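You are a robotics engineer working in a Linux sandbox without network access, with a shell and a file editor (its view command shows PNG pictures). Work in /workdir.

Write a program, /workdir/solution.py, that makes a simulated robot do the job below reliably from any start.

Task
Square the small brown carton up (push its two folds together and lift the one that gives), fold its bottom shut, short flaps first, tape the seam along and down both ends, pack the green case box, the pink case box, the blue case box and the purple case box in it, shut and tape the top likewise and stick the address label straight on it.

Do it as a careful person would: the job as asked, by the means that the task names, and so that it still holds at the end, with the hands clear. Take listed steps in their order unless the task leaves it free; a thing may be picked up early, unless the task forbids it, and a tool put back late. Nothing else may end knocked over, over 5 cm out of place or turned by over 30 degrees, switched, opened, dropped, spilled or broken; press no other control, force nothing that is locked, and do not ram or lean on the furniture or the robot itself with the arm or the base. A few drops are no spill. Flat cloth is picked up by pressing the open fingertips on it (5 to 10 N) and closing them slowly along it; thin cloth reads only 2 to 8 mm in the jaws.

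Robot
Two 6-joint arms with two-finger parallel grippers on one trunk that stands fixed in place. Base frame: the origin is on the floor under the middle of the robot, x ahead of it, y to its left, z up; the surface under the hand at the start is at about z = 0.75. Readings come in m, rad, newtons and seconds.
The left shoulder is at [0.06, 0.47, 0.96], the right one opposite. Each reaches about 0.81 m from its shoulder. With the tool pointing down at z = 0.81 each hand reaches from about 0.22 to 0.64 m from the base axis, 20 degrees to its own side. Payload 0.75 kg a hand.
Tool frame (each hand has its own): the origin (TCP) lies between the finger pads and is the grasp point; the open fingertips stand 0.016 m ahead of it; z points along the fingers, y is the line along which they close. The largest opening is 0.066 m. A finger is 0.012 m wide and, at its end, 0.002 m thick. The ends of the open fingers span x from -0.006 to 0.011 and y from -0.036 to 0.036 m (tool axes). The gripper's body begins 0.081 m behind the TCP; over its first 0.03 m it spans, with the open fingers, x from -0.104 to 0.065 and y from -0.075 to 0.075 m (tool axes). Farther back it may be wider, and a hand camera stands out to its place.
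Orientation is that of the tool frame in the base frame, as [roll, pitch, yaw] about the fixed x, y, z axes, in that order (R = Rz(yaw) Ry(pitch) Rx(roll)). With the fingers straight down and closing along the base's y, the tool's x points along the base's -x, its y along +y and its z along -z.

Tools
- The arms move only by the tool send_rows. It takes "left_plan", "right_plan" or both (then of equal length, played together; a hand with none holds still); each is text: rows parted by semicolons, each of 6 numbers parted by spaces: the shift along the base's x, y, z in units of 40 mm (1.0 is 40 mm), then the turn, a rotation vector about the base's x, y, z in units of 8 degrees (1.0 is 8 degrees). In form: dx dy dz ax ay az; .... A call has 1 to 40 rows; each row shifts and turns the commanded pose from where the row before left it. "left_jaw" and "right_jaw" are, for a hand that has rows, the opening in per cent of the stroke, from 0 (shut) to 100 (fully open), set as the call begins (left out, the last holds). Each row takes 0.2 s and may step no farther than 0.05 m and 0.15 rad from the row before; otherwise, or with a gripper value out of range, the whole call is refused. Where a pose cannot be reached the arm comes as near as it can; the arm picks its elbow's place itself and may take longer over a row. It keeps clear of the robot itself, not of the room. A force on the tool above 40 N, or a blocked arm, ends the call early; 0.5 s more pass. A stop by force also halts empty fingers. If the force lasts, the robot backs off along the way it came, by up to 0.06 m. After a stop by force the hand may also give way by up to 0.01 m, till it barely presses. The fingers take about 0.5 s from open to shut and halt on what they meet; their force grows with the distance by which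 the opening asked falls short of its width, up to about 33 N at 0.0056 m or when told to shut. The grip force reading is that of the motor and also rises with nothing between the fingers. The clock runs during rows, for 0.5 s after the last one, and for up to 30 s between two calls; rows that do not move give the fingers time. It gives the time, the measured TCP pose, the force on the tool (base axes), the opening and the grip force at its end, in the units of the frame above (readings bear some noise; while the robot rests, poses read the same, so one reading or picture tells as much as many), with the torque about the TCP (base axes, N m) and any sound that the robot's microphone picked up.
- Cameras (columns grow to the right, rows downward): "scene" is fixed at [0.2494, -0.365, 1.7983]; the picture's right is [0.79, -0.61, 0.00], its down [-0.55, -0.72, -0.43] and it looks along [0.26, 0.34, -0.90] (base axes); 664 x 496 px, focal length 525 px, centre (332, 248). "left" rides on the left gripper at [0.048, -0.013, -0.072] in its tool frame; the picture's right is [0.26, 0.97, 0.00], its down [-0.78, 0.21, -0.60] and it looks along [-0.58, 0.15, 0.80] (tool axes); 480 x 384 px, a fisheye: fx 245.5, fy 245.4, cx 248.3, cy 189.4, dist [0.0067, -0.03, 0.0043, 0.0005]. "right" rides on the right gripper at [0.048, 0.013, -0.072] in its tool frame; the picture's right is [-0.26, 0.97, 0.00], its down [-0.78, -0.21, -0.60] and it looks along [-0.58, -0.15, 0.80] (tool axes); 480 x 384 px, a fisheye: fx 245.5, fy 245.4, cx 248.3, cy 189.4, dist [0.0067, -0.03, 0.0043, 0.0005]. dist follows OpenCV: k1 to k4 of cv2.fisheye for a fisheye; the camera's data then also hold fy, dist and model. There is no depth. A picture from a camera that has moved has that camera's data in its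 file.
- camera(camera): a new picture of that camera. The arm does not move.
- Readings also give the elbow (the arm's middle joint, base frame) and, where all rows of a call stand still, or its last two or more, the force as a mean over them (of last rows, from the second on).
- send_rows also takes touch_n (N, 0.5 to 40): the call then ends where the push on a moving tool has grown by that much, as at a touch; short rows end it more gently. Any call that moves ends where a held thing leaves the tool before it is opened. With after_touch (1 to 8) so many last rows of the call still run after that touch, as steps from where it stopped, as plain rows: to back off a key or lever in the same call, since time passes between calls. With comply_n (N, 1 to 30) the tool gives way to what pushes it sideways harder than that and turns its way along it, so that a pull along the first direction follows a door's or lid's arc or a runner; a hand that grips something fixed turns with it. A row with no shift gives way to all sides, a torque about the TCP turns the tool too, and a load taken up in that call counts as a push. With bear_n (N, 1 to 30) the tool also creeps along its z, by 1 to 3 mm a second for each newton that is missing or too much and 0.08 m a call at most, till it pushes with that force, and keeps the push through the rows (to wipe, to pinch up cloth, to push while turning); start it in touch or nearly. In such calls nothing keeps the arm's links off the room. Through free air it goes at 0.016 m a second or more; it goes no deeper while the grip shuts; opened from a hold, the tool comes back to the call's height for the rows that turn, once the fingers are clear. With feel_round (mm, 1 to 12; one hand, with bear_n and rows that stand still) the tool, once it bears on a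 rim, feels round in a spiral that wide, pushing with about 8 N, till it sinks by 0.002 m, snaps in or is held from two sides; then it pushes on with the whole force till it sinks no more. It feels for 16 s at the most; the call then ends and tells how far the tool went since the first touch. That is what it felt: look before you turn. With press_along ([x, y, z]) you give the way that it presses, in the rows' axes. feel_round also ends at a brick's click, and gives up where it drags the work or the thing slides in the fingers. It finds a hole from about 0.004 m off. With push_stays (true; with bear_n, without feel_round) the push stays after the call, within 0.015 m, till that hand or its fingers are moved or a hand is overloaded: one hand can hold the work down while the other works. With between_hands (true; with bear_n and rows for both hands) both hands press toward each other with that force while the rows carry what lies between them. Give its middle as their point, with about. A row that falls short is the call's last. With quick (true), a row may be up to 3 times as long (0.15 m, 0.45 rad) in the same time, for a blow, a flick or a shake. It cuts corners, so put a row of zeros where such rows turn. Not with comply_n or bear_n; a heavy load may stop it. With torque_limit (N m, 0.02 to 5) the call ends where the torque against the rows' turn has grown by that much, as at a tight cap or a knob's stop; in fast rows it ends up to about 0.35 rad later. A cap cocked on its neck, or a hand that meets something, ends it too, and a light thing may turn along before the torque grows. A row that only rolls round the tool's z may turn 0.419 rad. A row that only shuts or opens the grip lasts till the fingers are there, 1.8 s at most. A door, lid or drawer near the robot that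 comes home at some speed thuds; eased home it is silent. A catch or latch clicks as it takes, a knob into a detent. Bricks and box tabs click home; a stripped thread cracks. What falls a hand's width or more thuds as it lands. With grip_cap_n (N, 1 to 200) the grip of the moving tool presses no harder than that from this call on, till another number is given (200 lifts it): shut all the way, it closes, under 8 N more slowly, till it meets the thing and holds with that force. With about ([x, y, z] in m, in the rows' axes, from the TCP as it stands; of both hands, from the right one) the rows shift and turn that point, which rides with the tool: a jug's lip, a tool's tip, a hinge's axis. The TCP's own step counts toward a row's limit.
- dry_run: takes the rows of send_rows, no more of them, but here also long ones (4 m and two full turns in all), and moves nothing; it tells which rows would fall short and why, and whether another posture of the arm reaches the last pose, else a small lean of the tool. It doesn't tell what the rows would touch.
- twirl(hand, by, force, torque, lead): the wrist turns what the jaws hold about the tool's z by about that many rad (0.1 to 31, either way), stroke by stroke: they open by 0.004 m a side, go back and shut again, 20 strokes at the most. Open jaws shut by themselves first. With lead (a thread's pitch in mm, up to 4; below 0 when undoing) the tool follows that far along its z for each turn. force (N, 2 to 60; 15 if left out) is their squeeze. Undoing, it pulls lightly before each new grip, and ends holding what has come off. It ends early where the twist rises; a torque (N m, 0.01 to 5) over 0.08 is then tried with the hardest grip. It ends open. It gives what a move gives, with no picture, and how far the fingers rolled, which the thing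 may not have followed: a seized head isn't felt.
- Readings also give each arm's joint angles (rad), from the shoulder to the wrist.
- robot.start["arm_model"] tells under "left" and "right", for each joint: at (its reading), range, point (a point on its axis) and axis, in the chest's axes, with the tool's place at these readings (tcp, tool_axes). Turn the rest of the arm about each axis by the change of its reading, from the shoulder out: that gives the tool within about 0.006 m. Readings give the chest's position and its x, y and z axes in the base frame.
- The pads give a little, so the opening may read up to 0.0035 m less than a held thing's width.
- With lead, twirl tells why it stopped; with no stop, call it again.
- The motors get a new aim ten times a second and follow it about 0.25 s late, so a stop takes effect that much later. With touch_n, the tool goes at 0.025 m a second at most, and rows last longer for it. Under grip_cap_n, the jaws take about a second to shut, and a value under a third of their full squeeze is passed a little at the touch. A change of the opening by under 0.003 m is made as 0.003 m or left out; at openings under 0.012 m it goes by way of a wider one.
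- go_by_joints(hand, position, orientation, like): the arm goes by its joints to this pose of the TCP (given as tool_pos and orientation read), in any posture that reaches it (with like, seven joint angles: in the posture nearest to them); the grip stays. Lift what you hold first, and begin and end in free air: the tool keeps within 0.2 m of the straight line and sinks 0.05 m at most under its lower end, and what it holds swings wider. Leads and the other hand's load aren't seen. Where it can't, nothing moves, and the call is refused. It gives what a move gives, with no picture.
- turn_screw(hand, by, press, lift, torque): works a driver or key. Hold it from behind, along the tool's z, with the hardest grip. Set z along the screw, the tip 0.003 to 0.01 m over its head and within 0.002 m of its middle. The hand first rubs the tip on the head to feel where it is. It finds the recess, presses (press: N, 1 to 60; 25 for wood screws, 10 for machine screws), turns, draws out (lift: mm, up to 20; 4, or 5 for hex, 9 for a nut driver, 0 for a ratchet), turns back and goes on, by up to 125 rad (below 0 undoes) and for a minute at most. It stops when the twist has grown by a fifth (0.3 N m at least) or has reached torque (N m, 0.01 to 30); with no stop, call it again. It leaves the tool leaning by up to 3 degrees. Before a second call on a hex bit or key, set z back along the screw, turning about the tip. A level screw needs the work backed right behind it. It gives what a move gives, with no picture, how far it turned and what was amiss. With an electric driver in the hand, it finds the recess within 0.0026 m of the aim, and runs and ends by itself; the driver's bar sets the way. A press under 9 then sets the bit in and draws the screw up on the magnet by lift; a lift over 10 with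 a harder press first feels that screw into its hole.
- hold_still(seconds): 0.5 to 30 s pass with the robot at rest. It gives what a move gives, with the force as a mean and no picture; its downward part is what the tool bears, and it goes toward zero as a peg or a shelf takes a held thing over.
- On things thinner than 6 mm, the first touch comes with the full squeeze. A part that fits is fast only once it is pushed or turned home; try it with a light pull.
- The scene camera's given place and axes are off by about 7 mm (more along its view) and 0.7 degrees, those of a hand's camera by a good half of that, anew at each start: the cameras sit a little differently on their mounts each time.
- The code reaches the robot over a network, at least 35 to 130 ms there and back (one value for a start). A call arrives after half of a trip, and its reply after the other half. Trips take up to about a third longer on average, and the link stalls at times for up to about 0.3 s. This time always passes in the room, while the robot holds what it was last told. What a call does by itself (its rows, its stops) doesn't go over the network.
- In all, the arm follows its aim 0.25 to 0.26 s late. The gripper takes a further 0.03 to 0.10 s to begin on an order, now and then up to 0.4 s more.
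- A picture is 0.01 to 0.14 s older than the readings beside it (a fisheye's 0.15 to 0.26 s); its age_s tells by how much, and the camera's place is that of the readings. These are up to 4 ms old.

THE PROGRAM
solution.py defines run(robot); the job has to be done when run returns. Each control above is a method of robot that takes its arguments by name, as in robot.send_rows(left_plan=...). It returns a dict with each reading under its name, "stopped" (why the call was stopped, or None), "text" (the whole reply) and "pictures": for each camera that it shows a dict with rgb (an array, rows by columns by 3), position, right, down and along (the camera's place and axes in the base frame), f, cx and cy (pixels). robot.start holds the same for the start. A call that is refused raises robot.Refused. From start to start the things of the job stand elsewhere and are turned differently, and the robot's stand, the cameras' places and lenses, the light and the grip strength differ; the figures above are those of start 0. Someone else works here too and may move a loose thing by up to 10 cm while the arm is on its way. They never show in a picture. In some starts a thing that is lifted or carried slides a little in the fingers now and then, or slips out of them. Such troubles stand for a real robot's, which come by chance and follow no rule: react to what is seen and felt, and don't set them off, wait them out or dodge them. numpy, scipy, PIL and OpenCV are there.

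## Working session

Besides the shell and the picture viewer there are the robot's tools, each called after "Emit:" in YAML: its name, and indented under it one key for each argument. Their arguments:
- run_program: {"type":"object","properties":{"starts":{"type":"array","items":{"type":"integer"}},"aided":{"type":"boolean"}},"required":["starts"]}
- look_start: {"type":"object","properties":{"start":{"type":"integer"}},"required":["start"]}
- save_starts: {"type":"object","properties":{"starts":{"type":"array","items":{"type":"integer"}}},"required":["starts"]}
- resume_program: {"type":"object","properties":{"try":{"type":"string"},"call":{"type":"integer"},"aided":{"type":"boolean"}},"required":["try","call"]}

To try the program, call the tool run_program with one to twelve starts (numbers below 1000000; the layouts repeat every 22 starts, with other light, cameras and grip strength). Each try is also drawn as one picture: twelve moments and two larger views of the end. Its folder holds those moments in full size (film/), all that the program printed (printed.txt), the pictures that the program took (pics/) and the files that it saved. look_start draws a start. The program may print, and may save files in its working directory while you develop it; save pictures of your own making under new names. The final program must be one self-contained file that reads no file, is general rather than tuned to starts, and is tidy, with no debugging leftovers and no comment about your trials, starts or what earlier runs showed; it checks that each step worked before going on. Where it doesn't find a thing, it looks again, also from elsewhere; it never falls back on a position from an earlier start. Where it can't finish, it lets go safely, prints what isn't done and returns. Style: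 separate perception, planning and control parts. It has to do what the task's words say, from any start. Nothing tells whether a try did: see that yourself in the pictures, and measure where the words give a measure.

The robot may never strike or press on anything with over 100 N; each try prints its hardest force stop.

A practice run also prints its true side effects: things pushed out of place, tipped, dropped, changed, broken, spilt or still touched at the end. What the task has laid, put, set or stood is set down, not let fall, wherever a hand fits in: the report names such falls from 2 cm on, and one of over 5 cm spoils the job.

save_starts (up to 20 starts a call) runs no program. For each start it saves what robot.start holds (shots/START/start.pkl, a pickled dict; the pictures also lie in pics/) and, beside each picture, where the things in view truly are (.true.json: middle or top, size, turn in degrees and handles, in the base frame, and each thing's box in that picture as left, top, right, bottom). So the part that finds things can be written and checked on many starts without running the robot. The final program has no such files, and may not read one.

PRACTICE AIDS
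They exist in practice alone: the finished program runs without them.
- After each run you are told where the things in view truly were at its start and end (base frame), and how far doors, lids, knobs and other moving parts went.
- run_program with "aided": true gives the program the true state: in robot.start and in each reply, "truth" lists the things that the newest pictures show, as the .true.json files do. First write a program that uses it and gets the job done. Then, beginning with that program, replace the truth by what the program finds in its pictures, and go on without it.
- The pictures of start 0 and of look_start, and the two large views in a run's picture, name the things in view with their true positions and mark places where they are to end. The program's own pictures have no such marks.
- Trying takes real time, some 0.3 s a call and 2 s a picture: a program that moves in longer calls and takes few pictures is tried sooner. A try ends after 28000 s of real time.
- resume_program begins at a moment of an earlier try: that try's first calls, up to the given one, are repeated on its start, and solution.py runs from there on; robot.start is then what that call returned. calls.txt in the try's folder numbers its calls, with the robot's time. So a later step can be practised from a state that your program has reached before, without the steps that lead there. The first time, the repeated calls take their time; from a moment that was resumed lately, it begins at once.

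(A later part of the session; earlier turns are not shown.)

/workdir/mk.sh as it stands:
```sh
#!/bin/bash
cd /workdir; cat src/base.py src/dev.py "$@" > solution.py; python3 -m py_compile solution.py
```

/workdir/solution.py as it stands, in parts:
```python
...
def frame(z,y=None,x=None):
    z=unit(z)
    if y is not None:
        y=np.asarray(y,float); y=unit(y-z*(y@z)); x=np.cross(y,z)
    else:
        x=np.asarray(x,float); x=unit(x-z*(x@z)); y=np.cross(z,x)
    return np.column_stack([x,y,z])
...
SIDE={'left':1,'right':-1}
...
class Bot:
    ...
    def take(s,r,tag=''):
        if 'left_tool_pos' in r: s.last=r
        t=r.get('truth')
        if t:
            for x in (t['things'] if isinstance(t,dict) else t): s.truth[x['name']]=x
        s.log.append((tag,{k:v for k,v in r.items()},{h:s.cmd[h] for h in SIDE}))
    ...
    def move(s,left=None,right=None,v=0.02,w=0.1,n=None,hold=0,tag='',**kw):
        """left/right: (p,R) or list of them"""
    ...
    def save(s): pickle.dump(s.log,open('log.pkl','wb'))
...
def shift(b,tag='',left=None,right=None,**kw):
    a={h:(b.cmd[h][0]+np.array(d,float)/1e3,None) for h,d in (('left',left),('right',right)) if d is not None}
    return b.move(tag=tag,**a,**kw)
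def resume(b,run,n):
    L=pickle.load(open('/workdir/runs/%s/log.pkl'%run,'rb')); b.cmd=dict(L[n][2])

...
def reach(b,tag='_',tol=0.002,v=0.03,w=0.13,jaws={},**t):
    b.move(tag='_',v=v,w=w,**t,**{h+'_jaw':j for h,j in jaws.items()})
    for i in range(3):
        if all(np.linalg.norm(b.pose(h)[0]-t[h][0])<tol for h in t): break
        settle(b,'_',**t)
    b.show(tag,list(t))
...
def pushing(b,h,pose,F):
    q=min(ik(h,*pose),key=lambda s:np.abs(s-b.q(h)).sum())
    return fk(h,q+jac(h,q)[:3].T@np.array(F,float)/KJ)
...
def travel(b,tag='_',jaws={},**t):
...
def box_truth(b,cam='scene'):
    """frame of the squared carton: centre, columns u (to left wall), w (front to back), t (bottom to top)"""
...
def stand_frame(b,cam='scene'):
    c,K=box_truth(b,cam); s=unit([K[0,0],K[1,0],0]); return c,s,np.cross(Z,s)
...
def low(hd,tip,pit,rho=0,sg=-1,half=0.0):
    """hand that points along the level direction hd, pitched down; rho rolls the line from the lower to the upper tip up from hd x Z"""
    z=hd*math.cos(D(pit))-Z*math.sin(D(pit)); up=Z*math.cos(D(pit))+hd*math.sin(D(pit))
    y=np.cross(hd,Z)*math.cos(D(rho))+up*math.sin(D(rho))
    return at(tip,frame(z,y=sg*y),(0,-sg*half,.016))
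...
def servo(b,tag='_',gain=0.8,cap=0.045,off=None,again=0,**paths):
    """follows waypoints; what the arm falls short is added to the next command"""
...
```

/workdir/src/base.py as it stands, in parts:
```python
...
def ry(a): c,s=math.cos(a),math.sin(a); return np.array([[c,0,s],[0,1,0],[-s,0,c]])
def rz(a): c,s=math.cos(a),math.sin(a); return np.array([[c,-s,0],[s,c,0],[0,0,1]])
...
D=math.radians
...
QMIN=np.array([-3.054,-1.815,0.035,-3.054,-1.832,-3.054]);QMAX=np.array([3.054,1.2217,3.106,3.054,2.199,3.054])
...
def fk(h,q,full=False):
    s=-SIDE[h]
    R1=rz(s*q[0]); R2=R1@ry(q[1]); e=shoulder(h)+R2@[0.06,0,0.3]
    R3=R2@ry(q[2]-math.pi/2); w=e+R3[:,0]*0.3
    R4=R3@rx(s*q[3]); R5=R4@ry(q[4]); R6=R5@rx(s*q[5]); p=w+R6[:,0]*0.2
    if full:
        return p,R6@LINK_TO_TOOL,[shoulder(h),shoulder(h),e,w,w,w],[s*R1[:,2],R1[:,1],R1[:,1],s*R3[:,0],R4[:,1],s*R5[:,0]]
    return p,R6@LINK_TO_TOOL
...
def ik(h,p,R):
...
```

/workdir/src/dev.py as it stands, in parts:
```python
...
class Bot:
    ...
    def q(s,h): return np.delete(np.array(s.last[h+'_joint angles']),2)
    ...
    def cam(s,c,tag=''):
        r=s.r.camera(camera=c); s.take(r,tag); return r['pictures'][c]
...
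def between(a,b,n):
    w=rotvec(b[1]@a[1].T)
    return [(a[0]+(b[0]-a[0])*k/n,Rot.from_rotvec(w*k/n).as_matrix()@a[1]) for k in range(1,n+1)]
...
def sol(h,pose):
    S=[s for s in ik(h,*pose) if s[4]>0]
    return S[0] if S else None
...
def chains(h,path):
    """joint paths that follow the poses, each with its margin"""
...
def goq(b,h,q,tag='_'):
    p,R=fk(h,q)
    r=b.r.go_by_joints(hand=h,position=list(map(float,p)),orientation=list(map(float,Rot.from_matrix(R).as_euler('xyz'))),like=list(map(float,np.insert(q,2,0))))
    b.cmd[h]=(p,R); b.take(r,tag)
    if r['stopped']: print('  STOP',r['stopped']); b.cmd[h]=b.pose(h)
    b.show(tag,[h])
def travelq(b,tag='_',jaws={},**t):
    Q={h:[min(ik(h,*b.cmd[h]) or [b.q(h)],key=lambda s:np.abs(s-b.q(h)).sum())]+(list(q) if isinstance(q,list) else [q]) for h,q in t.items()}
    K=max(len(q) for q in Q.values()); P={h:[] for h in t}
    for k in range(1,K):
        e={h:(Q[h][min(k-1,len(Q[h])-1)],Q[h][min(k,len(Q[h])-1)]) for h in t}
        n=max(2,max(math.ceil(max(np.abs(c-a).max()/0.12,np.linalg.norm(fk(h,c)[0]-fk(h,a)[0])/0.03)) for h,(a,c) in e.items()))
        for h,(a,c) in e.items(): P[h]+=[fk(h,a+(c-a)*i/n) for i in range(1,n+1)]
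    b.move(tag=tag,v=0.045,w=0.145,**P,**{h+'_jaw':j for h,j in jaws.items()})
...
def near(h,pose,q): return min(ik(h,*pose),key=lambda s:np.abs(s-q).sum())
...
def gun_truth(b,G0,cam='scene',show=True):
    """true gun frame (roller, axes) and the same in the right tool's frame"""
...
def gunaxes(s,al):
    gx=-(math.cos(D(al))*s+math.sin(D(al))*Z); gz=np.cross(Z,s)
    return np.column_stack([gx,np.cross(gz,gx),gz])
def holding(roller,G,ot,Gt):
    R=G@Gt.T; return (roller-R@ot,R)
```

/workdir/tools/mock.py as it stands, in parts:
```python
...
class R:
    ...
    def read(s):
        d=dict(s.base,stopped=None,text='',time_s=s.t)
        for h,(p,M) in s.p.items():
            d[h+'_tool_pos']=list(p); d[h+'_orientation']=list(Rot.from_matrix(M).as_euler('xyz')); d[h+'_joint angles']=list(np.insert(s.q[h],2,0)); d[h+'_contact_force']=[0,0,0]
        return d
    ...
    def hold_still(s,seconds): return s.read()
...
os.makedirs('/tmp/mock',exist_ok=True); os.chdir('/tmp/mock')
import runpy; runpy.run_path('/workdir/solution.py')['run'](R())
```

```bash
cd /workdir && cat > /tmp/st2.py <<'EOF'
exec(open('/workdir/tools/geo.py').read())
QMIN[[3,5]]=-4; QMAX[[3,5]]=4
def ev(cx,cy,psi,top,sw):
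    Gt=ry(D(-sw))@np.column_stack([Z,Y,-X]); ot=Gt@[0.18,-0.03,0]
    s=rz(D(psi))@Y; n=np.cross(Z,s); P=lambda a,nn,z: np.array([cx,cy,top])+s*a/1e3+n*nn/1e3+Z*z/1e3
    gp=lambda a,z,al: holding(P(a,0,z),gunaxes(s,al),ot,Gt)
    path=[gp(*x) for x in ((-135,-50,78),(-135,0,60),(-120,12,50),(-60,12,45),(0,12,45),(120,12,40),(135,-50,30),(150,-50,60))]
    print(psi,cx,cy,top,sw,' '.join(str(([tuple(np.degrees(q[3:]).astype(int).tolist()) for q in ik('right',*p) if q[4]>0] or [None])[0]).replace(' ','') for p in path))
for sw in (54,42,30):
 for psi in (35,45,55):
  for cx,cy in ((0.42,-0.12),(0.44,-0.2)):
    for top in (0.938,0.858): ev(cx,cy,psi,top,sw)
EOF
python3 /tmp/st2.py
```

```text
35 0.42 -0.12 0.938 54 (-11,20,178) (-50,35,-153) (-64,45,-145) (-68,56,-141) (-67,64,-141) (-67,80,-149) (-73,83,-148) (-59,65,-130)
35 0.42 -0.12 0.858 54 (-38,6,-153) (-71,28,-128) (-79,40,-125) (-78,52,-124) (-74,59,-126) (-70,75,-136) (-74,81,-138) (-65,59,-117)
35 0.44 -0.2 0.938 54 (21,21,139) (-37,26,-171) (-61,35,-151) (-70,48,-141) (-70,56,-139) (-69,73,-140) (-76,77,-134) (-63,58,-125)
35 0.44 -0.2 0.858 54 (59,8,100) (-70,16,-135) (-85,30,-123) (-85,44,-120) (-80,52,-121) (-74,69,-126) (-79,75,-123) (-71,53,-110)
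45 0.42 -0.12 0.938 54 (20,22,141) (-34,25,-174) (-59,33,-155) (-69,45,-144) (-69,53,-142) (-69,70,-143) (-77,74,-137) (-62,55,-129)
45 0.42 -0.12 0.858 54 (49,9,110) (-65,15,-141) (-84,28,-126) (-85,41,-123) (-80,49,-124) (-74,66,-130) (-80,72,-126) (-71,50,-114)
45 0.44 -0.2 0.938 54 (40,28,114) (-7,20,153) (-50,22,-168) (-70,35,-147) (-71,45,-142) (-72,65,-137) (-81,70,-127) (-65,49,-126)
45 0.44 -0.2 0.858 54 (67,19,85) (-31,5,177) (-93,17,-123) (-93,33,-118) (-87,42,-120) (-79,61,-122) (-85,69,-114) (-78,44,-107)
55 0.42 -0.12 0.938 54 (38,29,118) (-5,20,150) (-46,21,-173) (-68,32,-150) (-70,41,-145) (-72,60,-140) (-82,66,-129) (-64,45,-130)
55 0.42 -0.12 0.858 54 (61,20,92) (-17,6,163) (-90,15,-127) (-94,29,-121) (-87,38,-122) (-80,57,-124) (-87,65,-116) (-78,40,-110)
55 0.44 -0.2 0.938 54 (48,38,101) (25,22,114) (-13,13,149) (-64,21,-159) (-69,32,-149) (-75,56,-136) (-87,64,-121) (-66,39,-130)
55 0.44 -0.2 0.858 54 (66,30,80) (61,11,77) (-126,4,-98) (-108,20,-112) (-96,30,-117) (-86,54,-118) (-93,64,-105) (-87,35,-103)
35 0.42 -0.12 0.938 42 (-11,39,178) (-40,52,-163) (-53,60,-155) (-58,70,-151) (-58,77,-150) None None (-48,79,-142)
35 0.42 -0.12 0.858 42 (-17,24,-174) (-50,41,-148) (-61,52,-141) (-63,63,-137) (-61,70,-138) (-61,89,-148) None (-51,70,-131)
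35 0.44 -0.2 0.938 42 (2,37,158) (-33,44,-174) (-51,51,-161) (-59,61,-151) (-59,69,-148) (-61,86,-148) (-67,88,-143) (-50,69,-137)
35 0.44 -0.2 0.858 42 (4,22,156) (-45,32,-159) (-63,42,-143) (-67,55,-135) (-65,62,-134) (-63,79,-136) (-68,84,-133) (-55,61,-125)
45 0.42 -0.12 0.938 42 (2,39,158) (-31,44,-177) (-49,49,-164) (-58,59,-155) (-58,66,-152) (-61,84,-153) (-68,86,-147) (-49,68,-141)
45 0.42 -0.12 0.858 42 (4,24,156) (-42,32,-163) (-61,41,-147) (-66,52,-139) (-64,60,-138) (-63,77,-140) (-69,82,-137) (-54,59,-130)
45 0.44 -0.2 0.938 42 (15,40,139) (-20,37,166) (-44,40,-173) (-58,50,-157) (-59,59,-152) (-62,76,-146) (-70,80,-136) (-50,60,-139)
45 0.44 -0.2 0.858 42 (23,26,130) (-31,24,178) (-61,31,-152) (-70,44,-139) (-68,52,-136) (-66,71,-133) (-72,76,-125) (-58,52,-125)
55 0.42 -0.12 0.938 42 (15,42,140) (-18,38,163) (-42,39,-177) (-56,48,-161) (-58,56,-156) (-62,73,-149) (-71,77,-139) (-49,58,-144)
55 0.42 -0.12 0.858 42 (21,29,132) (-27,24,174) (-58,30,-157) (-69,41,-142) (-68,49,-139) (-66,67,-136) (-74,73,-128) (-57,49,-130)
55 0.44 -0.2 0.938 42 (25,46,124) (-3,35,143) (-31,31,167) (-53,39,-167) (-57,48,-159) (-64,68,-145) (-74,73,-131) (-50,52,-144)
55 0.44 -0.2 0.858 42 (33,33,113) (-5,20,145) (-53,19,-168) (-73,32,-143) (-72,41,-138) (-70,62,-130) (-78,70,-117) (-61,43,-127)
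35 0.42 -0.12 0.938 30 (-11,57,178) (-35,69,-168) (-46,75,-162) (-51,84,-158) (-52,92,-159) None None (-42,100,-155)
35 0.42 -0.12 0.858 30 (-14,43,-177) (-39,57,-158) (-50,66,-151) (-53,76,-146) (-52,83,-147) None None (-41,85,-141)
35 0.44 -0.2 0.938 30 (-4,54,164) (-31,61,-177) (-45,66,-166) (-52,75,-158) (-52,82,-155) (-56,100,-157) (-62,102,-152) (-41,83,-146)
35 0.44 -0.2 0.858 30 (-5,40,166) (-37,49,-166) (-51,57,-154) (-56,67,-145) (-54,74,-143) (-55,92,-145) (-60,96,-142) (-43,73,-136)
45 0.42 -0.12 0.938 30 (-3,57,164) (-30,62,-179) (-44,66,-170) (-51,74,-162) (-51,81,-159) (-57,100,-164) (-64,101,-159) (-40,83,-150)
45 0.42 -0.12 0.858 30 (-4,42,165) (-35,49,-170) (-50,56,-157) (-55,66,-149) (-54,73,-148) (-55,91,-150) (-62,96,-148) (-42,72,-141)
45 0.44 -0.2 0.938 30 (3,56,150) (-24,55,169) (-41,57,-176) (-51,66,-163) (-52,73,-158) (-56,89,-153) (-62,91,-144) (-41,74,-148)
45 0.44 -0.2 0.858 30 (4,41,149) (-30,42,178) (-50,47,-162) (-58,57,-149) (-56,64,-146) (-56,82,-141) (-62,86,-133) (-44,63,-138)
55 0.42 -0.12 0.938 30 (3,59,150) (-23,56,167) (-40,57,-179) (-50,64,-167) (-51,71,-162) (-56,87,-157) (-63,89,-147) (-40,73,-152)
55 0.42 -0.12 0.858 30 (4,44,149) (-28,43,175) (-48,46,-166) (-57,55,-153) (-56,62,-150) (-57,80,-145) (-64,84,-137) (-43,62,-142)
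55 0.44 -0.2 0.938 30 (10,58,137) (-15,51,154) (-35,49,171) (-49,56,-171) (-51,63,-164) (-56,81,-152) (-64,83,-138) (-40,65,-152)
55 0.44 -0.2 0.858 30 (12,44,134) (-20,36,161) (-45,37,-174) (-59,47,-155) (-58,55,-149) (-59,73,-139) (-66,78,-127) (-46,55,-141)
```

```bash
cd /workdir
cat exp/e13.py exp/e23.py exp/e20.py exp/e12.py
```

```text
def run(robot):
    b=Bot(robot)
    b.move(right=(b.cmd['right'][0]+[0,-0.05,0.08],None),tag='_')
    c,K=box_truth(b); c1=np.array([0.44,-0.15,0.886]); psi=35
    PIN=np.array([0,.087,-.105]); FOOT=np.array([0,-.087,.1355])
    def hand(p,Kf,sg,extra=0): return (p,frame(Kf[:,2],y=sg*Kf[:,1])@rx(D(extra)*sg))
    K1=kframe(psi,90); foot1=c1+K1@FOOT
    def path(sg):
        p0=c+K@PIN; P=[]
        Kh=kframe(psi,52); ph=foot1+Kh@(PIN-FOOT)+Z*0.015
        for f in np.linspace(0,1,9): P.append(hand(p0+(ph-p0)*[f,f,min(1,f*1.2)],kframe(psi*f,52*f),sg,12*(1-f)))
        for r in np.linspace(52,90,7): Kf=kframe(psi,r); e=(r-52)/38; P.append(hand(foot1+Kf@(PIN-FOOT-[0,0.018*e,0])-Z*0.004,Kf,sg,-20*e))
        return P
    print([(sg,best('right',path(sg))[0],path(sg)[0][1][:,2]) for sg in (1,-1)])
    sg=max((1,-1),key=lambda s:best('right',path(s))[0]); P=path(sg); Q=best('right',P)[1]; print(np.degrees(Q[[0,8,-1]]).astype(int))
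    pre=(P[0][0]-K[:,2]*0.065,P[0][1]); up=(pre[0]+Z*0.1,pre[1])
    travelq(b,jaws={'right':70},right=best('right',[P[0],pre,up])[1][-1])
    reach(b,'pre',right=pre); b.cam('right'); reach(b,'in',right=P[0])
    b.move(right=(None,None),n=7,right_jaw=0,grip_cap_n=10,tag='grip'); box_truth(b)
    b.move(right=P[1:5],v=0.012,w=0.06,tag='lift'); box_truth(b)
    b.move(right=P[5:9],v=0.012,w=0.06,tag='hang'); box_truth(b)
    b.move(right=P[9:13],v=0.012,w=0.06,tag='arc'); box_truth(b)
    b.move(right=P[13:],v=0.012,w=0.06,tag='stand'); box_truth(b)
    b.move(right=(None,None),n=4,right_jaw=50,tag='open'); shift(b,'out',None,[0,0,60],n=4); box_truth(b); b.cam('right')
    b.save()
def run(robot):
    b=Bot(robot); resume(b,'029_start1',10)
    c,s,n=stand_frame(b)
    def flap(e,phi,r,out=0.0,dz=0):
        a=D(phi); half,hz=(0.12,0.047) if abs(e@s)>0.5 else (0.085,0.0505)
        return c+Z*(hz+dz)+e*half+r*(-e*math.sin(a)+Z*math.cos(a))+(e*math.cos(a)+Z*math.sin(a))*(0.007+out)
    def short(h,phi,out=0.0,dz=0):
        e=s*SIDE[h]; return low(-e,flap(e,phi,0.062,out,dz),np.interp(phi,[0,90,140],[42,48,60]))
    def seq(f,args,**k): return {h:[f(h,*(a if isinstance(a,tuple) else (a,)),**k) for a in args] for h in SIDE}
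    for T in (0,0,0,10,30,90,180):
        b.move(tag='_',v=0.012,**seq(short,[110,125,140,150])); box_truth(b)
        t=T
        while t>0: b.take(b.r.hold_still(seconds=min(30,t))); t-=30
        b.move(tag='_',v=0.015,**seq(short,[120,100,80,60,40])); print('held',T); box_truth(b)
        b.move(tag='_',v=0.015,**seq(short,[60,80]))
    b.move(tag='_',v=0.015,**seq(short,[60,40])); box_truth(b); b.take(b.r.hold_still(seconds=30)); box_truth(b)
    b.save()
def run(robot):
    b=Bot(robot); resume(b,'029_start1',12)
    c,s,n=stand_frame(b)
    def fork(h,a,r,z,p,rho,g,outer=False):
        e=s*SIDE[h]; m=-n*SIDE[h]; tip=c+e*a/1e3+m*(0.085-r/1e3)+Z*(0.0505+z/1e3)
        return low(rz(D(-6*(h=='left')))@-e,tip,p,180-rho,1,(g/2e3+0.001)*(-1 if outer else 1))
    def seq(*A,F=0): return {h:[pushing(b,h,fork(h,*a),[0,0,-F]) for a in A] for h in SIDE}
    def jaws(g): return {h+'_jaw':g/.66 for h in SIDE}
    b.move(tag='_',**jaws(66),**seq((170,40,100,32,15,66)))
    goq(b,'left',[q for q in ik('left',*fork('left',170,40,100,32,15,66)) if q[4]<0][0])
    o=servo(b,'fork',again=1,**seq((100,42,45,32,15,66)))
    servo(b,'_',off=o,v=0.01,**seq((94,42,20,30,15,66),(92,42,5,30,20,66)))
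    b.move(tag='down',v=0.01,**seq((92,42,-5,30,25,66),F=15)); box_truth(b)
    b.move(tag='r100',w=0.07,**seq(*[(92,r,-5,30,q,66) for q,r in ((35,42),(48,42),(60,43),(75,44),(90,45),(100,46))],F=15)); box_truth(b)
    for g in (56,48,40): b.move(tag='g%d'%g,n=3,**jaws(g),**seq((92,46,-5,30,100,g),F=15))
    box_truth(b)
    o={}
    for h in SIDE:
        p,R=b.pose(h); t=p+R@[0,0.021,0.016]-c; print(h,'outer tip',np.round([t@s*SIDE[h]*1e3,85+t@n*SIDE[h]*1e3,t[2]*1e3-50.5]))
    for a,p,q,g in ((72,32,100,42),(74,38,98,48),(77,44,96,54),(80,50,94,60),(84,55,92,66)):
        servo(b,'out',off=o,n=3,gain=0.6,**jaws(g),**seq((a,58,36,p,q,g,1)))
    box_truth(b)
    servo(b,'flat',off=o,v=0.01,gain=0.6,**seq((86,62,22,55,92,66,1),(86,64,10,55,92,66,1),(86,65,3,55,92,66,1),(86,65,3,55,92,66,1))); box_truth(b); b.cam('left'); b.cam('right')
    b.move(tag='up',v=0.01,**seq((86,60,30,55,92,66,1),(86,50,70,55,92,66,1),(100,50,100,55,92,66,1),(150,50,110,55,92,66,1))); box_truth(b)
    b.save()
def run(robot):
    b=Bot(robot)
    b.move(right=(b.cmd['right'][0]+[0,-0.05,0.08],None),tag='_')
    c,K=box_truth(b); c1=np.array([0.44,-0.15,0.886]); psi=35
    def way(f):
        e=np.clip((f-0.15)/0.7,0,1); z=np.interp(f,[0,0.15,0.35,0.85,1],[c[2],c[2]+0.06,0.955,0.935,c1[2]])
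        p=c+(c1-c)*e; p[2]=z
        return p,kframe(psi*e,90*e),e
    G={'left':(60,35,35),'right':(285,35,-35)}; off=(0.012,0)
    def hold(f,gap=0):
        p,Kf,e=way(f); return {h:clasp2(h,p,Kf,gap,G[h][0],G[h][1]+(G[h][2]-G[h][1])*e,off) for h in SIDE}
    F=np.linspace(0,1,21); pre=hold(0,0.025)
    q={h:best(h,[(pre[h][0]+Z*z,pre[h][1]) for z in (0,0.03,0.06,0.09)])[1] for h in SIDE}
    travelq(b,jaws={'left':100,'right':100},**{h:q[h][-1] for h in SIDE})
    reach(b,'pre',**pre); print([np.degrees(b.q(h)).astype(int) for h in SIDE])
    b.move(tag='touch',v=0.008,**hold(0,0)); box_truth(b)
    r=b.move(tag='press',n=8,left=(None,None),right=(None,None),bear_n=5,between_hands=True); print(r['text'][:400]); box_truth(b); b.cam('left'); b.cam('right')
    for Fs in (F[1:8],F[8:18],F[18:]):
        H=[hold(f) for f in Fs]; b.move(tag='roll',v=0.012,w=0.08,bear_n=5,between_hands=True,**{h:[x[h] for x in H] for h in SIDE}); box_truth(b)
    shift(b,'down',[0,0,-6],[0,0,-6],n=3); box_truth(b)
    K=kframe(psi,90); shift(b,'_',K[:,0]*25,-K[:,0]*25,n=6); shift(b,'out',K[:,0]*30,-K[:,0]*30,n=3); box_truth(b); b.cam('left'); b.cam('right')
    b.save()
```

```bash
cd /workdir && sed -n 1,22p exp/e17.py; python3 - <<'EOF'
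import pickle
L=pickle.load(open('/workdir/runs/023_start1/log.pkl','rb'))
print(len(L),[(i,l[0]) for i,l in enumerate(L)][-8:]); print(L[-1][2])
EOF
tail -6 runs/023_start1/calls.txt; tail -4 runs/023_start1/printed.txt
```

```text
def run(robot):
    b=Bot(robot)
    shift(b,'_',None,[-60,-120,30],n=6)
    c,s,n=stand_frame(b)
    def flap(e,phi,r,out=0.0,dz=0):
        a=D(phi); half,hz=(0.12,0.047) if abs(e@s)>0.5 else (0.085,0.0505)
        return c+Z*(hz+dz)+e*half+r*(-e*math.sin(a)+Z*math.cos(a))+(e*math.cos(a)+Z*math.sin(a))*(0.007+out)
    def short(h,phi,out=0.0,dz=0):
        e=s*SIDE[h]; return low(-e,flap(e,phi,0.062,out,dz),np.interp(phi,[0,90],[42,48]))
    def fork(h,phi,rho,g,nn,out=0.0,dz=0):
        e=s*SIDE[h]; return low(rz(D(-6*(h=='left')))@-e,flap(e,phi,0.043,out,dz)-n*nn*SIDE[h],31,180-rho,1,g/2+0.001)
    def both(f,*a,**k): return {h:f(h,*a,**k) for h in SIDE}
    def seq(f,args,**k): return {h:[f(h,*(a if isinstance(a,tuple) else (a,)),**k) for a in args] for h in SIDE}
    pre=both(short,0,0.03); Q={h:[q for q in ik(h,*pre[h]) if q[4]>0][0] for h in SIDE}
    travelq(b,jaws={'left':70,'right':70},**{h:near(h,(pre[h][0]+s*SIDE[h]*0.02+Z*0.02,pre[h][1]),Q[h]) for h in SIDE}); reach(b,'pre',**pre)
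    for tag,ph in (('60',(0,15,30,45,60,70)),('back',(50,30)),('115',(50,70,90,105,120,130))):
        b.move(tag=tag,v=0.010,**seq(short,ph)); box_truth(b)
    b.move(tag='_',v=0.015,**seq(short,[110,90,70,50,(40,0.03),(10,0.06)]))
    c,s,n=stand_frame(b)
    b.move(tag='_',left_jaw=90,right_jaw=90,**both(fork,10,15,.06,.054,0.07)); reach(b,'fork',**both(fork,45,15,.06,.054,0.02)); b.cam('left'); b.cam('right')
    b.move(tag='down',v=0.01,**{h:[fork(h,f,15,.06,.054) for f in (55,70,90)]+[fork(h,90,15,.06,.054,dz=-0.02)] for h in SIDE}); box_truth(b)
    b.move(tag='r60',w=0.08,**seq(fork,[(90,r,.06,.054) for r in (30,45,60)],dz=-0.018)); box_truth(b)
24 [(16, 'arc'), (17, ''), (18, 'stand'), (19, ''), (20, 'open'), (21, 'out'), (22, ''), (23, '')]
{'left': (array([0.3498, 0.2997, 1.0449]), array([[-0.99992155,  0.00351346, -0.01202306],
       [ 0.00359239,  0.9999721 , -0.00654945],
       [ 0.01199971, -0.00659213, -0.99990627]])), 'right': (array([ 0.49652149, -0.11042323,  1.047     ]), array([[ 5.73576436e-01, -7.69751131e-01,  2.80166500e-01],
       [-8.19152044e-01, -5.38985545e-01,  1.96174695e-01],
       [ 6.16297582e-33, -3.42020143e-01, -9.39692621e-01]]))}
66 81.6 s send_rows
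67 81.7 s camera
68 83.2 s send_rows
69 84.6 s send_rows
70 84.7 s camera
71 84.8 s camera
   K [ 436 -137  895] psi 30 t [ 0.12  0.07 -0.99] th [86.5] bb7 bt0 fb0 lb0 rb0 rt0
open   #20 t83 | R 498 -112 1002 e(2 -2 15) r(2 -1 0) F(-2 -2 0) g32.8 
out    #21 t85 | R 497 -112 1058 e(1 -2 11) r(2 -1 -1) F(-12 -10 -7) g32.8 
   K [ 454 -126  886] psi 30 t [ 0. -0. -1.] th [86.4] bb1 bt0 fb0 lb0 rb0 rt0
```

```bash
cd /workdir && cat > exp/e27.py <<'EOF'
def run(robot):
    b=Bot(robot); resume(b,'023_start1',21)
    c,s,n=stand_frame(b)
    pin=lambda c,psi,z: (c-rz(D(psi))@-X*0.087+Z*(0.0505+z),rz(D(psi))@frame([math.sin(D(12)),0,-math.cos(D(12))],y=-X))
    print(pin(c,30,0.1),b.cmd['right'])
    servo(b,'pin',again=1,right=[pin(c,30,0.115),pin(c,30,0.07)]); b.move(tag='_',right=(None,None),n=7,right_jaw=0,grip_cap_n=12)
    c1=np.array([0.43,-0.18,c[2]])
    servo(b,'slide',again=1,v=0.01,right=[pin(c+(c1-c)*f,30+16*f,0.076) for f in (0.33,0.66,1)])
    b.move(tag='_',right=(None,None),n=3,right_jaw=50,grip_cap_n=200); shift(b,'_',None,[0,0,60],n=4); shift(b,'_',None,[-40,-140,0],n=6)
    c,s,n=stand_frame(b)
    P=lambda a,nn,z: c+s*a/1e3+n*nn/1e3+Z*(0.0505+z/1e3)
    YAW={'left':0,'right':-12}
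    def short(h,phi,out=0.0):
        e=s*SIDE[h]; a=D(phi); r=0.062
        tip=c+Z*0.047+e*0.12+r*(-e*math.sin(a)+Z*math.cos(a))+(e*math.cos(a)+Z*math.sin(a))*(0.007+out)
        return low(-e,tip,np.interp(phi,[0,90,140],[42,48,60]))
    def seq(f,args,**k): return {h:[f(h,*(a if isinstance(a,tuple) else (a,)),**k) for a in args] for h in SIDE}
    def fork(h,a,r,z,p,rho,g,F=0):
        e=s*SIDE[h]; m=-n*SIDE[h]; tip=c+e*a/1e3+m*(0.085-r/1e3)+Z*(0.0505+z/1e3)
        t=low(rz(D(YAW[h]))@-e,tip,p,180-rho,1,g/2e3+0.001)
        return pushing(b,h,t,[0,0,-F]) if F else t
    def jaws(g): return {h+'_jaw':g/.66 for h in SIDE}
    pre={h:short(h,0,0.02) for h in SIDE}
    travel(b,jaws={'left':70,'right':70},**{h:(pre[h][0]+s*SIDE[h]*0.005+Z*0.015,pre[h][1]) for h in SIDE}); reach(b,'pre',**pre)
    for tag,ph in (('70',(0,15,30,45,60,70)),('back',(50,30)),('150',(50,70,90,110,125,140,150))):
        b.move(tag='_',v=0.010,**seq(short,ph))
    box_truth(b); b.take(b.r.hold_still(seconds=10))
    b.move(tag='_',v=0.015,**seq(short,[120,100,80,(60,0.02),(40,0.04)]))
    c,s,n=stand_frame(b)
    b.move(tag='_',**jaws(66),**seq(fork,[(150,60,95,34,8,66)]))
    o=servo(b,'fork',again=1,**seq(fork,[(140,44,70,32,15,66),(100,42,45,32,15,66)]))
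    servo(b,'_',off=o,v=0.01,**seq(fork,[(94,42,20,30,15,66),(92,42,5,30,20,66)]))
    b.move(tag='down',v=0.01,**seq(fork,[(92,42,-5,30,25,66)],F=13)); box_truth(b)
    b.move(tag='r100',w=0.07,**seq(fork,[(92,r,-5,30,q,66) for q,r in ((35,42),(48,42),(60,43),(75,44),(90,45),(100,46))],F=13)); box_truth(b)
    for g in (56,48,40): b.move(tag='_',n=3,**jaws(g),**seq(fork,[(92,46,-5,30,100,g)],F=13))
    c,s,n=stand_frame(b)
    def onflap(sd,a,r,ph,gap=0):
        t=3.5+gap; ph=D(ph)
        return P(a,sd*(85-r*math.sin(ph)+t*math.cos(ph)),r*math.cos(ph)+t*math.sin(ph))
    nrm=lambda sd,ph: -sd*n*math.cos(D(ph))-Z*math.sin(D(ph))
    R=lambda tip: low(rz(D(-40))@s,tip,50,180,1,0)
    L=lambda tip,p=45,g=56: low(-s,tip+n*(g/2e3+0.002),p,180,1,0)
    b.move(tag='open',n=4,right_jaw=100,left=fork('left',92,46,-5,30,100,40,18),right=fork('right',92,44,4,30,90,66))
    b.move(tag='out',v=0.02,right=[fork('right',120,44,8,30,80,66),fork('right',160,44,20,32,70,66),fork('right',155,30,90,38,60,66)])
    box_truth(b)
    b.move(tag='_',right_jaw=0,right=[R(onflap(1,-60,80,25,60))])
    o=servo(b,'pre',again=1,right=R(onflap(1,0,62,28,12)))
    b.move(tag='near',v=0.01,right=[pushing(b,'right',R(onflap(1,0,62,ph,2)),nrm(1,ph)*6) for ph in (28,39,50,60,70,80,90)]+[pushing(b,'right',R(onflap(1,0,62,90)),-Z*14)])
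    box_truth(b)
    b.move(tag='open',n=4,left_jaw=100,left=fork('left',92,44,4,30,90,66))
    b.move(tag='out',v=0.02,left=[fork('left',120,44,8,30,80,66),fork('left',165,44,20,30,70,66),fork('left',165,30,90,35,60,66)])
    box_truth(b)
    b.move(tag='_',left_jaw=56/.66,left=[L(onflap(-1,120,90,30,50))])
    o=servo(b,'pre',again=1,left=L(onflap(-1,95,60,32,12)))
    b.move(tag='far',v=0.01,left=[pushing(b,'left',L(onflap(-1,95,60,ph),np.interp(ph,[44,90],[45,26])),nrm(-1,ph)*6) for ph in (32,44,52,60,70,80,90)]+[pushing(b,'left',L(onflap(-1,95,60,90),26),-Z*16)])
    box_truth(b)
    shift(b,'_',None,[0,0,120],n=5,right_jaw=70)
    box_truth(b)
    b.save()
EOF
./mk.sh exp/e27.py; python3 - <<'EOF'
import re
s=open('/workdir/solution.py').read()
# mock variant: carton at the new station
s=s.replace("    c,s,n=stand_frame(b)\n    P=","    global stand_frame\n    P=")
s=s.replace("def run(robot):","def sf2(b): return np.array([0.43,-0.18,0.886]),rz(D(45))@Y,rz(D(45))@-X\ndef run(robot):")
s=s.replace("    global stand_frame\n","    c,s,n=sf2(b)\n"); i=s.index("    c,s,n=sf2(b)"); s=s[:i]+s[i:].replace('stand_frame','sf2')
open('/workdir/solution.py','w').write(s)
EOF
python3 tools/mock.py 023 21 | grep -A6 '!!\|rror\|array'; ./mk.sh exp/e27.py
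```

```text
(array([ 0.529 , -0.0824,  1.0367]), array([[ 0.5   , -0.8471,  0.1801],
       [-0.866 , -0.4891,  0.104 ],
       [ 0.    , -0.2079, -0.9781]])) (array([ 0.4965, -0.1104,  1.047 ]), array([[ 0.5736, -0.7698,  0.2802],
       [-0.8192, -0.539 ,  0.1962],
       [ 0.    , -0.342 , -0.9397]]))
   !! out of reach right 2 of 3 [ 39  36  37  -1  86 -82]
   !! out of reach right 3 of 3 [ 39  36  37  -1  86 -82]
   !! out of reach right 1 of 1 [ 39  36  37  -1  86 -82]
pin    #4 t3 | R err(0 0 0) off(-1 2 -11) F(0 0 0) g33
   !! out of reach right 7 of 7 [ 39  36  37  -1  86 -82]
   !! out of reach right 2 of 3 [ 39  46  24   0  95 -85]
slide  #9 t8 | R err(0 0 0) off(-1 2 -11) F(0 0 0) g33Traceback (most recent call last):
  File "/workdir/tools/mock.py", line 41, in <module>
    import runpy; runpy.run_path('/workdir/solution.py')['run'](R())
                  ~~~~~~~~~~~~~~~~~~~~~~~~~~~~~~~~~~~~~~~~~~~~~^^^^^
  File "/workdir/solution.py", line 318, in run
    travel(b,jaws={'left':70,'right':70},**{h:(pre[h][0]+s*SIDE[h]*0.005+Z*0.015,pre[h][1]) for h in SIDE}); reach(b,'pre',**pre)
    ~~~~~~^^^^^^^^^^^^^^^^^^^^^^^^^^^^^^^^^^^^^^^^^^^^^^^^^^^^^^^^^^^^^^^^^^^^^^^^^^^^^^^^^^^^^^^^^^^^^^^^^
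  File "/workdir/solution.py", line 188, in travel
    n=max(2,max(math.ceil(max(np.abs(c-a).max()/0.12,np.linalg.norm(fk(h,c)[0]-fk(h,a)[0])/0.03)) for h,(a,c) in e.items()))
            ~~~^^^^^^^^^^^^^^^^^^^^^^^^^^^^^^^^^^^^^^^^^^^^^^^^^^^^^^^^^^^^^^^^^^^^^^^^^^^^^^^^^^^^^^^^^^^^^^^^^^^^^^^^^^^^
  File "/workdir/solution.py", line 188, in <genexpr>
    n=max(2,max(math.ceil(max(np.abs(c-a).max()/0.12,np.linalg.norm(fk(h,c)[0]-fk(h,a)[0])/0.03)) for h,(a,c) in e.items()))
                                     ~^~
TypeError: unsupported operand type(s) for -: 'NoneType' and 'float'
```

```bash
cd /workdir && python3 - <<'EOF'
s=open('exp/e27.py').read()
s=s.replace("(c-rz(D(psi))@-X*0.087+Z*(0.0505+z),rz(D(psi))@frame([math.sin(D(12)),0,-math.cos(D(12))],y=-X))","(c+rz(D(psi))@-X*0.087+Z*(0.0505+z),rz(D(psi))@frame([0,math.sin(D(15)),-math.cos(D(15))],y=-X))")
s=s.replace("    print(pin(c,30,0.1),b.cmd['right'])\n","")
s=s.replace("return low(-e,tip,np.interp(phi,[0,90,140],[42,48,60]))","return low(rz(D(np.interp(phi,[0,30,70,85],[-28,-17,-5,0])*(h=='right')))@-e,tip,np.interp(phi,[0,90,140],[42,48,60]))")
s=s.replace("jaws={'left':70,'right':70}","jaws={'left':0,'right':0}")
s=s.replace("b.move(tag='_',**jaws(66),**seq(fork,[(150,60,95,34,8,66)]))","b.move(tag='_',**jaws(66),**seq(fork,[(135,60,85,32,8,66)]))").replace("(140,44,70,32,15,66)","(130,44,65,32,15,66)")
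s=s.replace("YAW={'left':0,'right':-12}","YAW={'left':0,'right':-14}").replace("fork('right',160,44,20,32,70,66),fork('right',155,30,90,38,60,66)","fork('right',150,44,20,30,70,66),R(P(-160,50,95))")
open('exp/e27.py','w').write(s)
EOF
cat > /tmp/m27.sh <<'XEOF'
cd /workdir; ./mk.sh exp/e27.py; python3 - <<'EOF'
s=open('/workdir/solution.py').read()
s=s.replace("    c,s,n=stand_frame(b)\n    P=","    global stand_frame\n    P=")
s=s.replace("def run(robot):","def sf2(b): return np.array([0.43,-0.18,0.886]),rz(D(45))@Y,rz(D(45))@-X\ndef run(robot):")
s=s.replace("    global stand_frame\n","    c,s,n=sf2(b)\n"); i=s.index("    c,s,n=sf2(b)"); s=s[:i]+s[i:].replace('stand_frame','sf2')
open('/workdir/solution.py','w').write(s)
EOF
python3 tools/mock.py 023 21 2>&1| grep -A1 '!!\|rror' | cut -c1-80; ./mk.sh exp/e27.py
XEOF
sh /tmp/m27.sh
```

```text
(no output)
```

Emit:
resume_program:
  try: "023_start1"
  call: 69
  aided: true

```text
start 1: the program ran to its end; ended at 175 s after 57 calls; force stops 1, the hardest at 40 N; side effects: order carton back bottom is still touched; order carton front bottom is still touched; picture: runs/043_start1/film.png
truly, at the start (base frame, m): green case box middle [0.346, 0.102, 0.769], turned -41.0 degrees; small brown carton inside top [0.435, -0.085, 0.838], turned -90.0 degrees; pink case box middle [0.376, 0.24, 0.769], turned 170.0 degrees; blue case box middle [0.487, 0.139, 0.769], turned 90.0 degrees; purple case box middle [0.692, -0.273, 0.769], turned -83.0 degrees; address label middle [0.625, 0.16, 0.825], turned -90.0 degrees; small brown carton back bottom flap middle [0.386, -0.255, 0.762], turned to 0.0 degrees (shut 90.0, open 0.0); small brown carton front bottom flap middle [0.386, -0.085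, 0.752], turned to 0.0 degrees (shut 90.0, open 0.0); small brown carton back wall middle [0.48, -0.255, 0.762], turned to 178.0 degrees (shut 90.0, open 0.0); small brown carton left bottom flap middle [0.39, -0.05, 0.759], turned to 0.0 degrees (shut 90.0, open 0.0); small brown carton left wall middle [0.48, -0.05, 0.759], turned to 2.0 degrees (shut 90.0, open 0.0); small brown carton back top flap middle [0.574, -0.255, 0.762], turned to 0.0 degrees (shut 90.0, open 0.0); small brown carton front top flap middle [0.574, -0.085, 0.752], turned to 0.0 degrees (shut 90.0, open 0.0); small brown carton left top flap middle [0.57, -0.05, 0.759], turned to 0.0 degrees (shut 90.0, open 0.0); red tape gun middle [0.499, -0.503, 0.779], turned 5.0 degrees; label feeder middle [0.651, 0.16, 0.787], turned -90.0 degrees
truly, at the end (base frame, m): small brown carton middle [0.374, -0.178, 0.886], turned -42.0 degrees; green case box middle [0.346, 0.102, 0.769], turned -41.0 degrees; small brown carton inside top [0.432, -0.113, 0.93], turned -42.0 degrees; pink case box middle [0.376, 0.24, 0.769], turned 170.0 degrees; blue case box middle [0.487, 0.139, 0.769], turned 90.0 degrees; purple case box middle [0.692, -0.273, 0.769], turned -83.0 degrees; address label middle [0.625, 0.16, 0.825], turned -90.0 degrees; small brown carton left bottom flap middle [0.373, -0.059, 0.932], turned to 90.1 degrees (shut 90.0, open 0.0); small brown carton front bottom flap middle [0.403, -0.146, 0.937], turned to 90.1 degrees (shut 90.0, open 0.0); small brown carton left wall middle [0.34, -0.031, 0.886], turned to 91.0 degrees (shut 90.0, open 0.0); small brown carton back bottom flap middle [0.459, -0.079, 0.936], turned to 90.3 degrees (shut 90.0, open 0.0); small brown carton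 right bottom flap middle [0.489, -0.165, 0.932], turned to 90.3 degrees (shut 90.0, open 0.0); small brown carton back wall middle [0.488, -0.047, 0.885], turned to 89.0 degrees (shut 90.0, open 0.0); small brown carton left top flap middle [0.341, -0.032, 0.796], turned to 1.3 degrees (shut 90.0, open 0.0); small brown carton front top flap middle [0.375, -0.176, 0.793], turned to 3.9 degrees (shut 90.0, open 0.0); small brown carton right wall middle [0.521, -0.194, 0.886], turned to 91.0 degrees (shut 90.0, open 0.0)
truly, parts that move: small brown carton back bottom flap turns from 90 (shut) to 0 (open) degrees: 0 at the start, -4.6 to 90.3 on the way, 90.3 at the end; small brown carton front bottom flap turns from 90 (shut) to 0 (open) degrees: 0 at the start, -2.9 to 90.3 on the way, 90.1 at the end; small brown carton back wall turns from 90 (shut) to 0 (open) degrees: 178 at the start, 45 to 178 on the way, 89 at the end; small brown carton left bottom flap turns from 90 (shut) to 0 (open) degrees: 0 at the start, 0 to 135.4 on the way, 90.1 at the end; small brown carton left wall turns from 90 (shut) to 0 (open) degrees: 2 at the start, 2 to 135 on the way, 91 at the end; small brown carton back top flap turns from 90 (shut) to 0 (open) degrees: 0 at the start, 0 to 17.5 on the way, 10.7 at the end; small brown carton front top flap turns from 90 (shut) to 0 (open) degrees: 0 at the start, -2.6 to 7.9 on the way, 3.9 at the end; small brown carton left top flap turns from 90 (shut) to 0 (open) degrees: 0 at the start, -0.5 to 1.9 on the way, 1.3 at the end
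   K [ 453 -126  886] psi 29 t [-0. -0. -1.] th [86.4] bb1 bt0 fb0 ft1 lb0 rb0
pin    #4 t89 | R err(-1 -3 1) off(-3 2 -5) F(0 0 -2) g33
slide  #9 t97 | R err(-1 -2 2) off(-5 0 -9) F(10 6 2) g3
   K [ 423 -191  886] psi 43 t [ 0.  0. -1.] th [86.2] bb1 fb0 ft1 lb0 rb0 rt0
pre    #18 t107 | L 317 -74 1004 e(3 0 -3) r(0 0 0) F(0 0 1) g0.0 | R 524 -312 1001 e(0 -1 14) r(1 0 -2) F(-14 0 -2) g0.0 
   K [ 427 -196  890] psi 45 t [ 0.02 -0.02 -1.  ] th [88.2] bb-1 bt2 fb-1 lb135 lt0 rb133
   K [ 424 -194  886] psi 44 t [-0. -0. -1.] th [87.9] bb-1 bt1 fb-1 lb81 lt0 rb80
fork   #29 t135 | L err(0 2 -1) off(1 -3 6) F(-4 10 0) g66 | R err(-2 -1 3) off(-3 1 -9) F(-2 0 -1) g66
down   #32 t139 | L 408 -71 952 e(2 -4 34) r(-5 0 0) F(-1 1 16) g65.5 | R 434 -312 957 e(2 2 19) r(0 -1 -2) F(4 1 4) g65.5 
   K [ 424 -194  886] psi 44 t [-0. -0. -1.] th [87.9] bb-1 bt1 fb-1 lb106 lt0 rb91
  STOP stopped in row 22 (right hand): the arm was blocked (hand on something outside); the commanded pose is now the measured one
r100   #34 t144 | L 402 -93 971 e(0 0 0) r(0 0 0) F(0 -2 3) g65.9 | R 462 -287 975 e(0 0 0) r(0 0 0) F(8 0 3) g65.9 
   K [ 441 -178  891] psi 42 t [-0.06 -0.06 -1.  ] th [87.7] bb52 bt11 fb29 ft-1 lb97 lt0 rb98
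   K [ 442 -177  887] psi 40 t [-0.05 -0.04 -1.  ] th [87.7] bb67 bt16 fb39 ft-1 lb89 lt0 rb114
open   #40 t150 | L 401 -84 955 e(-3 -10 44) r(-5 -1 -1) F(-2 -7 15) g38.2 | R 470 -278 969 e(1 -7 -10) r(-1 1 0) F(7 -4 -1) g65.9 
out    #41 t153 | R 511 -342 1036 e(3 0 -9) r(1 2 0) F(14 0 3) g65.9 
   K [ 446 -168  886] psi 41 t [-0.03 -0.03 -1.  ] th [87.7] bb69 bt17 fb18 ft-1 lb94 lt1 rb91
pre    #45 t157 | R err(0 0 2) off(0 4 -9) F(1 0 4) g0
near   #46 t161 | R 423 -203 951 e(2 3 17) r(2 -1 0) F(3 4 11) g0.0 
   K [ 446 -168  884] psi 41 t [-0.02 -0.02 -1.  ] th [87.9] bb69 bt17 fb90 ft-1 lb94 lt1 rb90
open   #48 t162 | L 405 -84 967 e(-11 -1 -12) r(1 0 -1) F(-6 8 -5) g65.9 
out    #49 t165 | L 391 -11 1046 e(-2 -4 -15) r(1 1 1) F(-2 1 -6) g65.9 
   K [ 425 -116  887] psi 48 t [ 0.    0.01 -1.  ] th [91.1] bb31 bt6 fb90 ft6 lb89 lt1 rb89
pre    #53 t170 | L err(0 -3 4) off(1 0 -6) F(0 -2 3) g56
far    #54 t174 | L 368 -97 958 e(4 -7 52) r(-2 -4 0) F(3 -8 19) g55.8 
   K [ 425 -117  886] psi 48 t [ 0.  0. -1.] th [91.0] bb90 bt6 fb90 ft7 lb90 lt1 rb90
   K [ 431 -112  886] psi 48 t [-0. -0. -1.] th [91.0] bb90 bt10 fb90 ft3 lb90 lt1 rb90
```

```bash
cd /workdir
tail -1 runs/043_start1/calls.txt; cat > exp/e28.py <<'EOF'
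def run(robot):
    b=Bot(robot); resume(b,'043_start1',-1)
    c=np.array([0.431,-0.112,0.886]); s=rz(D(48))@Y; n=np.cross(Z,s)
    P=lambda a,nn,z: c+s*a/1e3+n*nn/1e3+Z*(0.054+z/1e3)
    G=rz(D(5)); o=np.array([0.499,-0.503,0.779])+G@[0.1415,-0.0505,0]; tau=41
    R=G@frame([math.sin(D(tau)),0,-math.cos(D(tau))],y=[0,-1,0]); mid=o+G@[-0.19,0.0335,0]
    deep=(0.029-0.005-0.006*math.sin(D(tau)))/math.cos(D(tau))-0.016; p=mid+R[:,2]*deep
    print([np.degrees(q).astype(int) for q in ik('right',p,R)])
    travel(b,right=[(np.array([0.42,-0.42,1.05]),b.cmd['right'][1]),(p+Z*0.12,R)],jaws={'right':70})
    servo(b,'at',again=2,right=[(p+Z*0.07,R),(p+Z*0.03,R),(p,R)]); b.cam('right')
    b.move(right=(None,None),n=4,right_jaw=0,tag='grip'); gun_truth(b,G)
    shift(b,'_',None,[0,0,140],n=8); gun_truth(b,G); b.take(b.r.hold_still(seconds=6))
    _,_,ot,Gt=gun_truth(b,G) or (0,0,R.T@(o-p),R.T@G); b.cam('right')
    G1=gunaxes(-G[:,0],40); k1=holding(np.array([0.58,-0.42,0.86]),G1,ot,Gt); k2=holding(P(-200,0,0),gunaxes(s,65),ot,Gt)
    b.move(tag='up',w=0.1,right=between(b.cmd['right'],k1,10)); gun_truth(b,G1); b.cam('right')
    b.move(tag='toA',w=0.1,right=between(k1,k2,10)); print(np.degrees(b.q('right')).astype(int))
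    gun_truth(b,gunaxes(s,65)); b.cam('right')
    b.save()
EOF
./mk.sh exp/e28.py; python3 tools/mock.py 043 -1 2>&1| cut -c1-100
```

```text
126 175.2 s camera
[array([-13,  25, 136, 149,  24,  14]), array([ -13,   25,  136,  -30,  -24, -165])]
at     #6 t17 | R err(0 0 0) off(-1 0 14) F(0 0 0) g46
grip   #8 t18 | R 459 -524 771 e(1 0 -14) r(-1 -1 -2) F(0 0 0) g46.1 
   gun not seen []
   gun not seen []
   gun not seen []
   !! jump right [-18   4 117  61  62 174] [ -19    5  117 -115  -64   -3]
up     #15 t25 | R 462 -422 989 e(1 0 -14) r(-1 1 0) F(0 0 0) g46.1 
   gun not seen []
   !! jump right [  25    5   90 -172  -30  139] [ 27   7  86   2  33 -32]
toA    #18 t29 | R 551 -208 1106 e(1 0 -14) r(1 2 0) F(0 0 0) g46.1 
[ 27   7  86   2  33 -32]
   gun not seen []
```

```bash
cd /workdir && python3 - <<'EOF'
s=open('exp/e28.py').read()
s=s.replace("    travel(b,right=[(np.array([0.42,-0.42,1.05]),b.cmd['right'][1]),(p+Z*0.12,R)],jaws={'right':70})\n",
"    Q=[Q for m,Q in chains('right',[(p+Z*z,R) for z in (0,.03,.06,.09,.12)]) if Q[0,3]+Q[0,5]>0][0]; print(np.degrees(Q).astype(int)[::2].tolist())\n    b.move(tag='_',right=(np.array([0.42,-0.42,1.05]),None),right_jaw=70); goq(b,'right',Q[-1])\n")
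open('exp/e28.py','w').write(s)
EOF
./mk.sh exp/e28.py; python3 tools/mock.py 043 -1 2>&1| cut -c1-130
```

```text
[array([-13,  25, 136, 149,  24,  14]), array([ -13,   25,  136,  -30,  -24, -165])]
[[-13, 25, 136, 149, 24, 14], [-13, 12, 136, 125, 14, 39], [-13, 1, 134, 70, 12, 95]]
at     #7 t7 | R err(0 0 0) off(0 0 0) F(0 0 0) g46
grip   #9 t8 | R 459 -524 771 e(0 0 0) r(0 0 0) F(0 0 0) g46.1 
   gun not seen []
   gun not seen []
   gun not seen []
   !! jump right [-19   3 117  62  63 174] [ -19    3  117 -114  -65   -3]
up     #16 t15 | R 461 -422 1003 e(0 0 0) r(0 0 0) F(0 0 0) g46.1 
   gun not seen []
   !! jump right [  24    3   93 -168  -28  132] [ 26   4  89   4  31 -38]
toA    #19 t19 | R 550 -208 1120 e(0 0 0) r(0 0 0) F(0 0 0) g46.1 
[ 28   6  85   0  34 -31]
   gun not seen []
```

```bash
cd /workdir && python3 - <<'EOF'
s=open('exp/e28.py').read()
s=s.replace("if Q[0,3]+Q[0,5]>0]","if Q[0,3]+Q[0,5]<0]")
i=s.index("    G1=gunaxes")
s=s[:i]+'''    k2=holding(P(-200,0,0),gunaxes(s,65),ot,Gt); q0=near('right',b.cmd['right'],b.q('right')); q1=sol('right',k2)
    def gunat(q): p,R=fk('right',q); G=R@Gt; return p+R@ot,G
    qm=q0+(q1-q0)*[0.2,0.8,0.8,0.55,0.6,0.55]
    for a,e in ((q0,qm),(qm,q1)):
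        for f in (0,.33,.66): o,G=gunat(a+(e-a)*f); print(np.round(o*1e3),'al %.0f up %.2f gz %.2f'%(math.degrees(math.asin(-G[2,0])),G[2,1],G[2,2]))
    travelq(b,'up',right=qm); gun_truth(b,gunat(qm)[1]); b.cam('right')
    travelq(b,'toA',right=q1); print(np.degrees(b.q('right')).astype(int))
    gun_truth(b,gunaxes(s,65)); b.cam('right')
    b.save()
'''
open('exp/e28.py','w').write(s)
EOF
./mk.sh exp/e28.py; python3 tools/mock.py 043 -1 2>&1| cut -c1-130
```

```text
[array([-13,  25, 136, 149,  24,  14]), array([ -13,   25,  136,  -30,  -24, -165])]
[[-13, 25, 136, -30, -24, -165], [-13, 12, 136, -54, -14, -140], [-13, 1, 134, -109, -12, -84]]
at     #7 t7 | R err(0 0 0) off(0 0 0) F(0 0 0) g46
grip   #9 t8 | R 459 -524 771 e(0 0 0) r(0 0 0) F(0 0 0) g46.1 
   gun not seen []
   gun not seen []
   gun not seen []
[ 644. -541.  919.] al -0 up 0.00 gz 1.00
[ 698. -637. 1041.] al -15 up 0.28 gz 0.93
[ 698. -712. 1109.] al -15 up 0.64 gz 0.72
[ 682. -738. 1115.] al -1 up 0.91 gz 0.42
[ 690. -607. 1043.] al 20 up 0.91 gz 0.24
[ 663. -439.  978.] al 42 up 0.74 gz 0.10
up     #16 t15 | R 621 -564 1139 e(0 0 0) r(0 0 0) F(0 0 0) g46.1 
   gun not seen []
toA    #19 t18 | R 550 -208 1120 e(0 0 0) r(0 0 0) F(0 0 0) g46.1 
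[ 28   6  85   0  34 -31]
   gun not seen []
```

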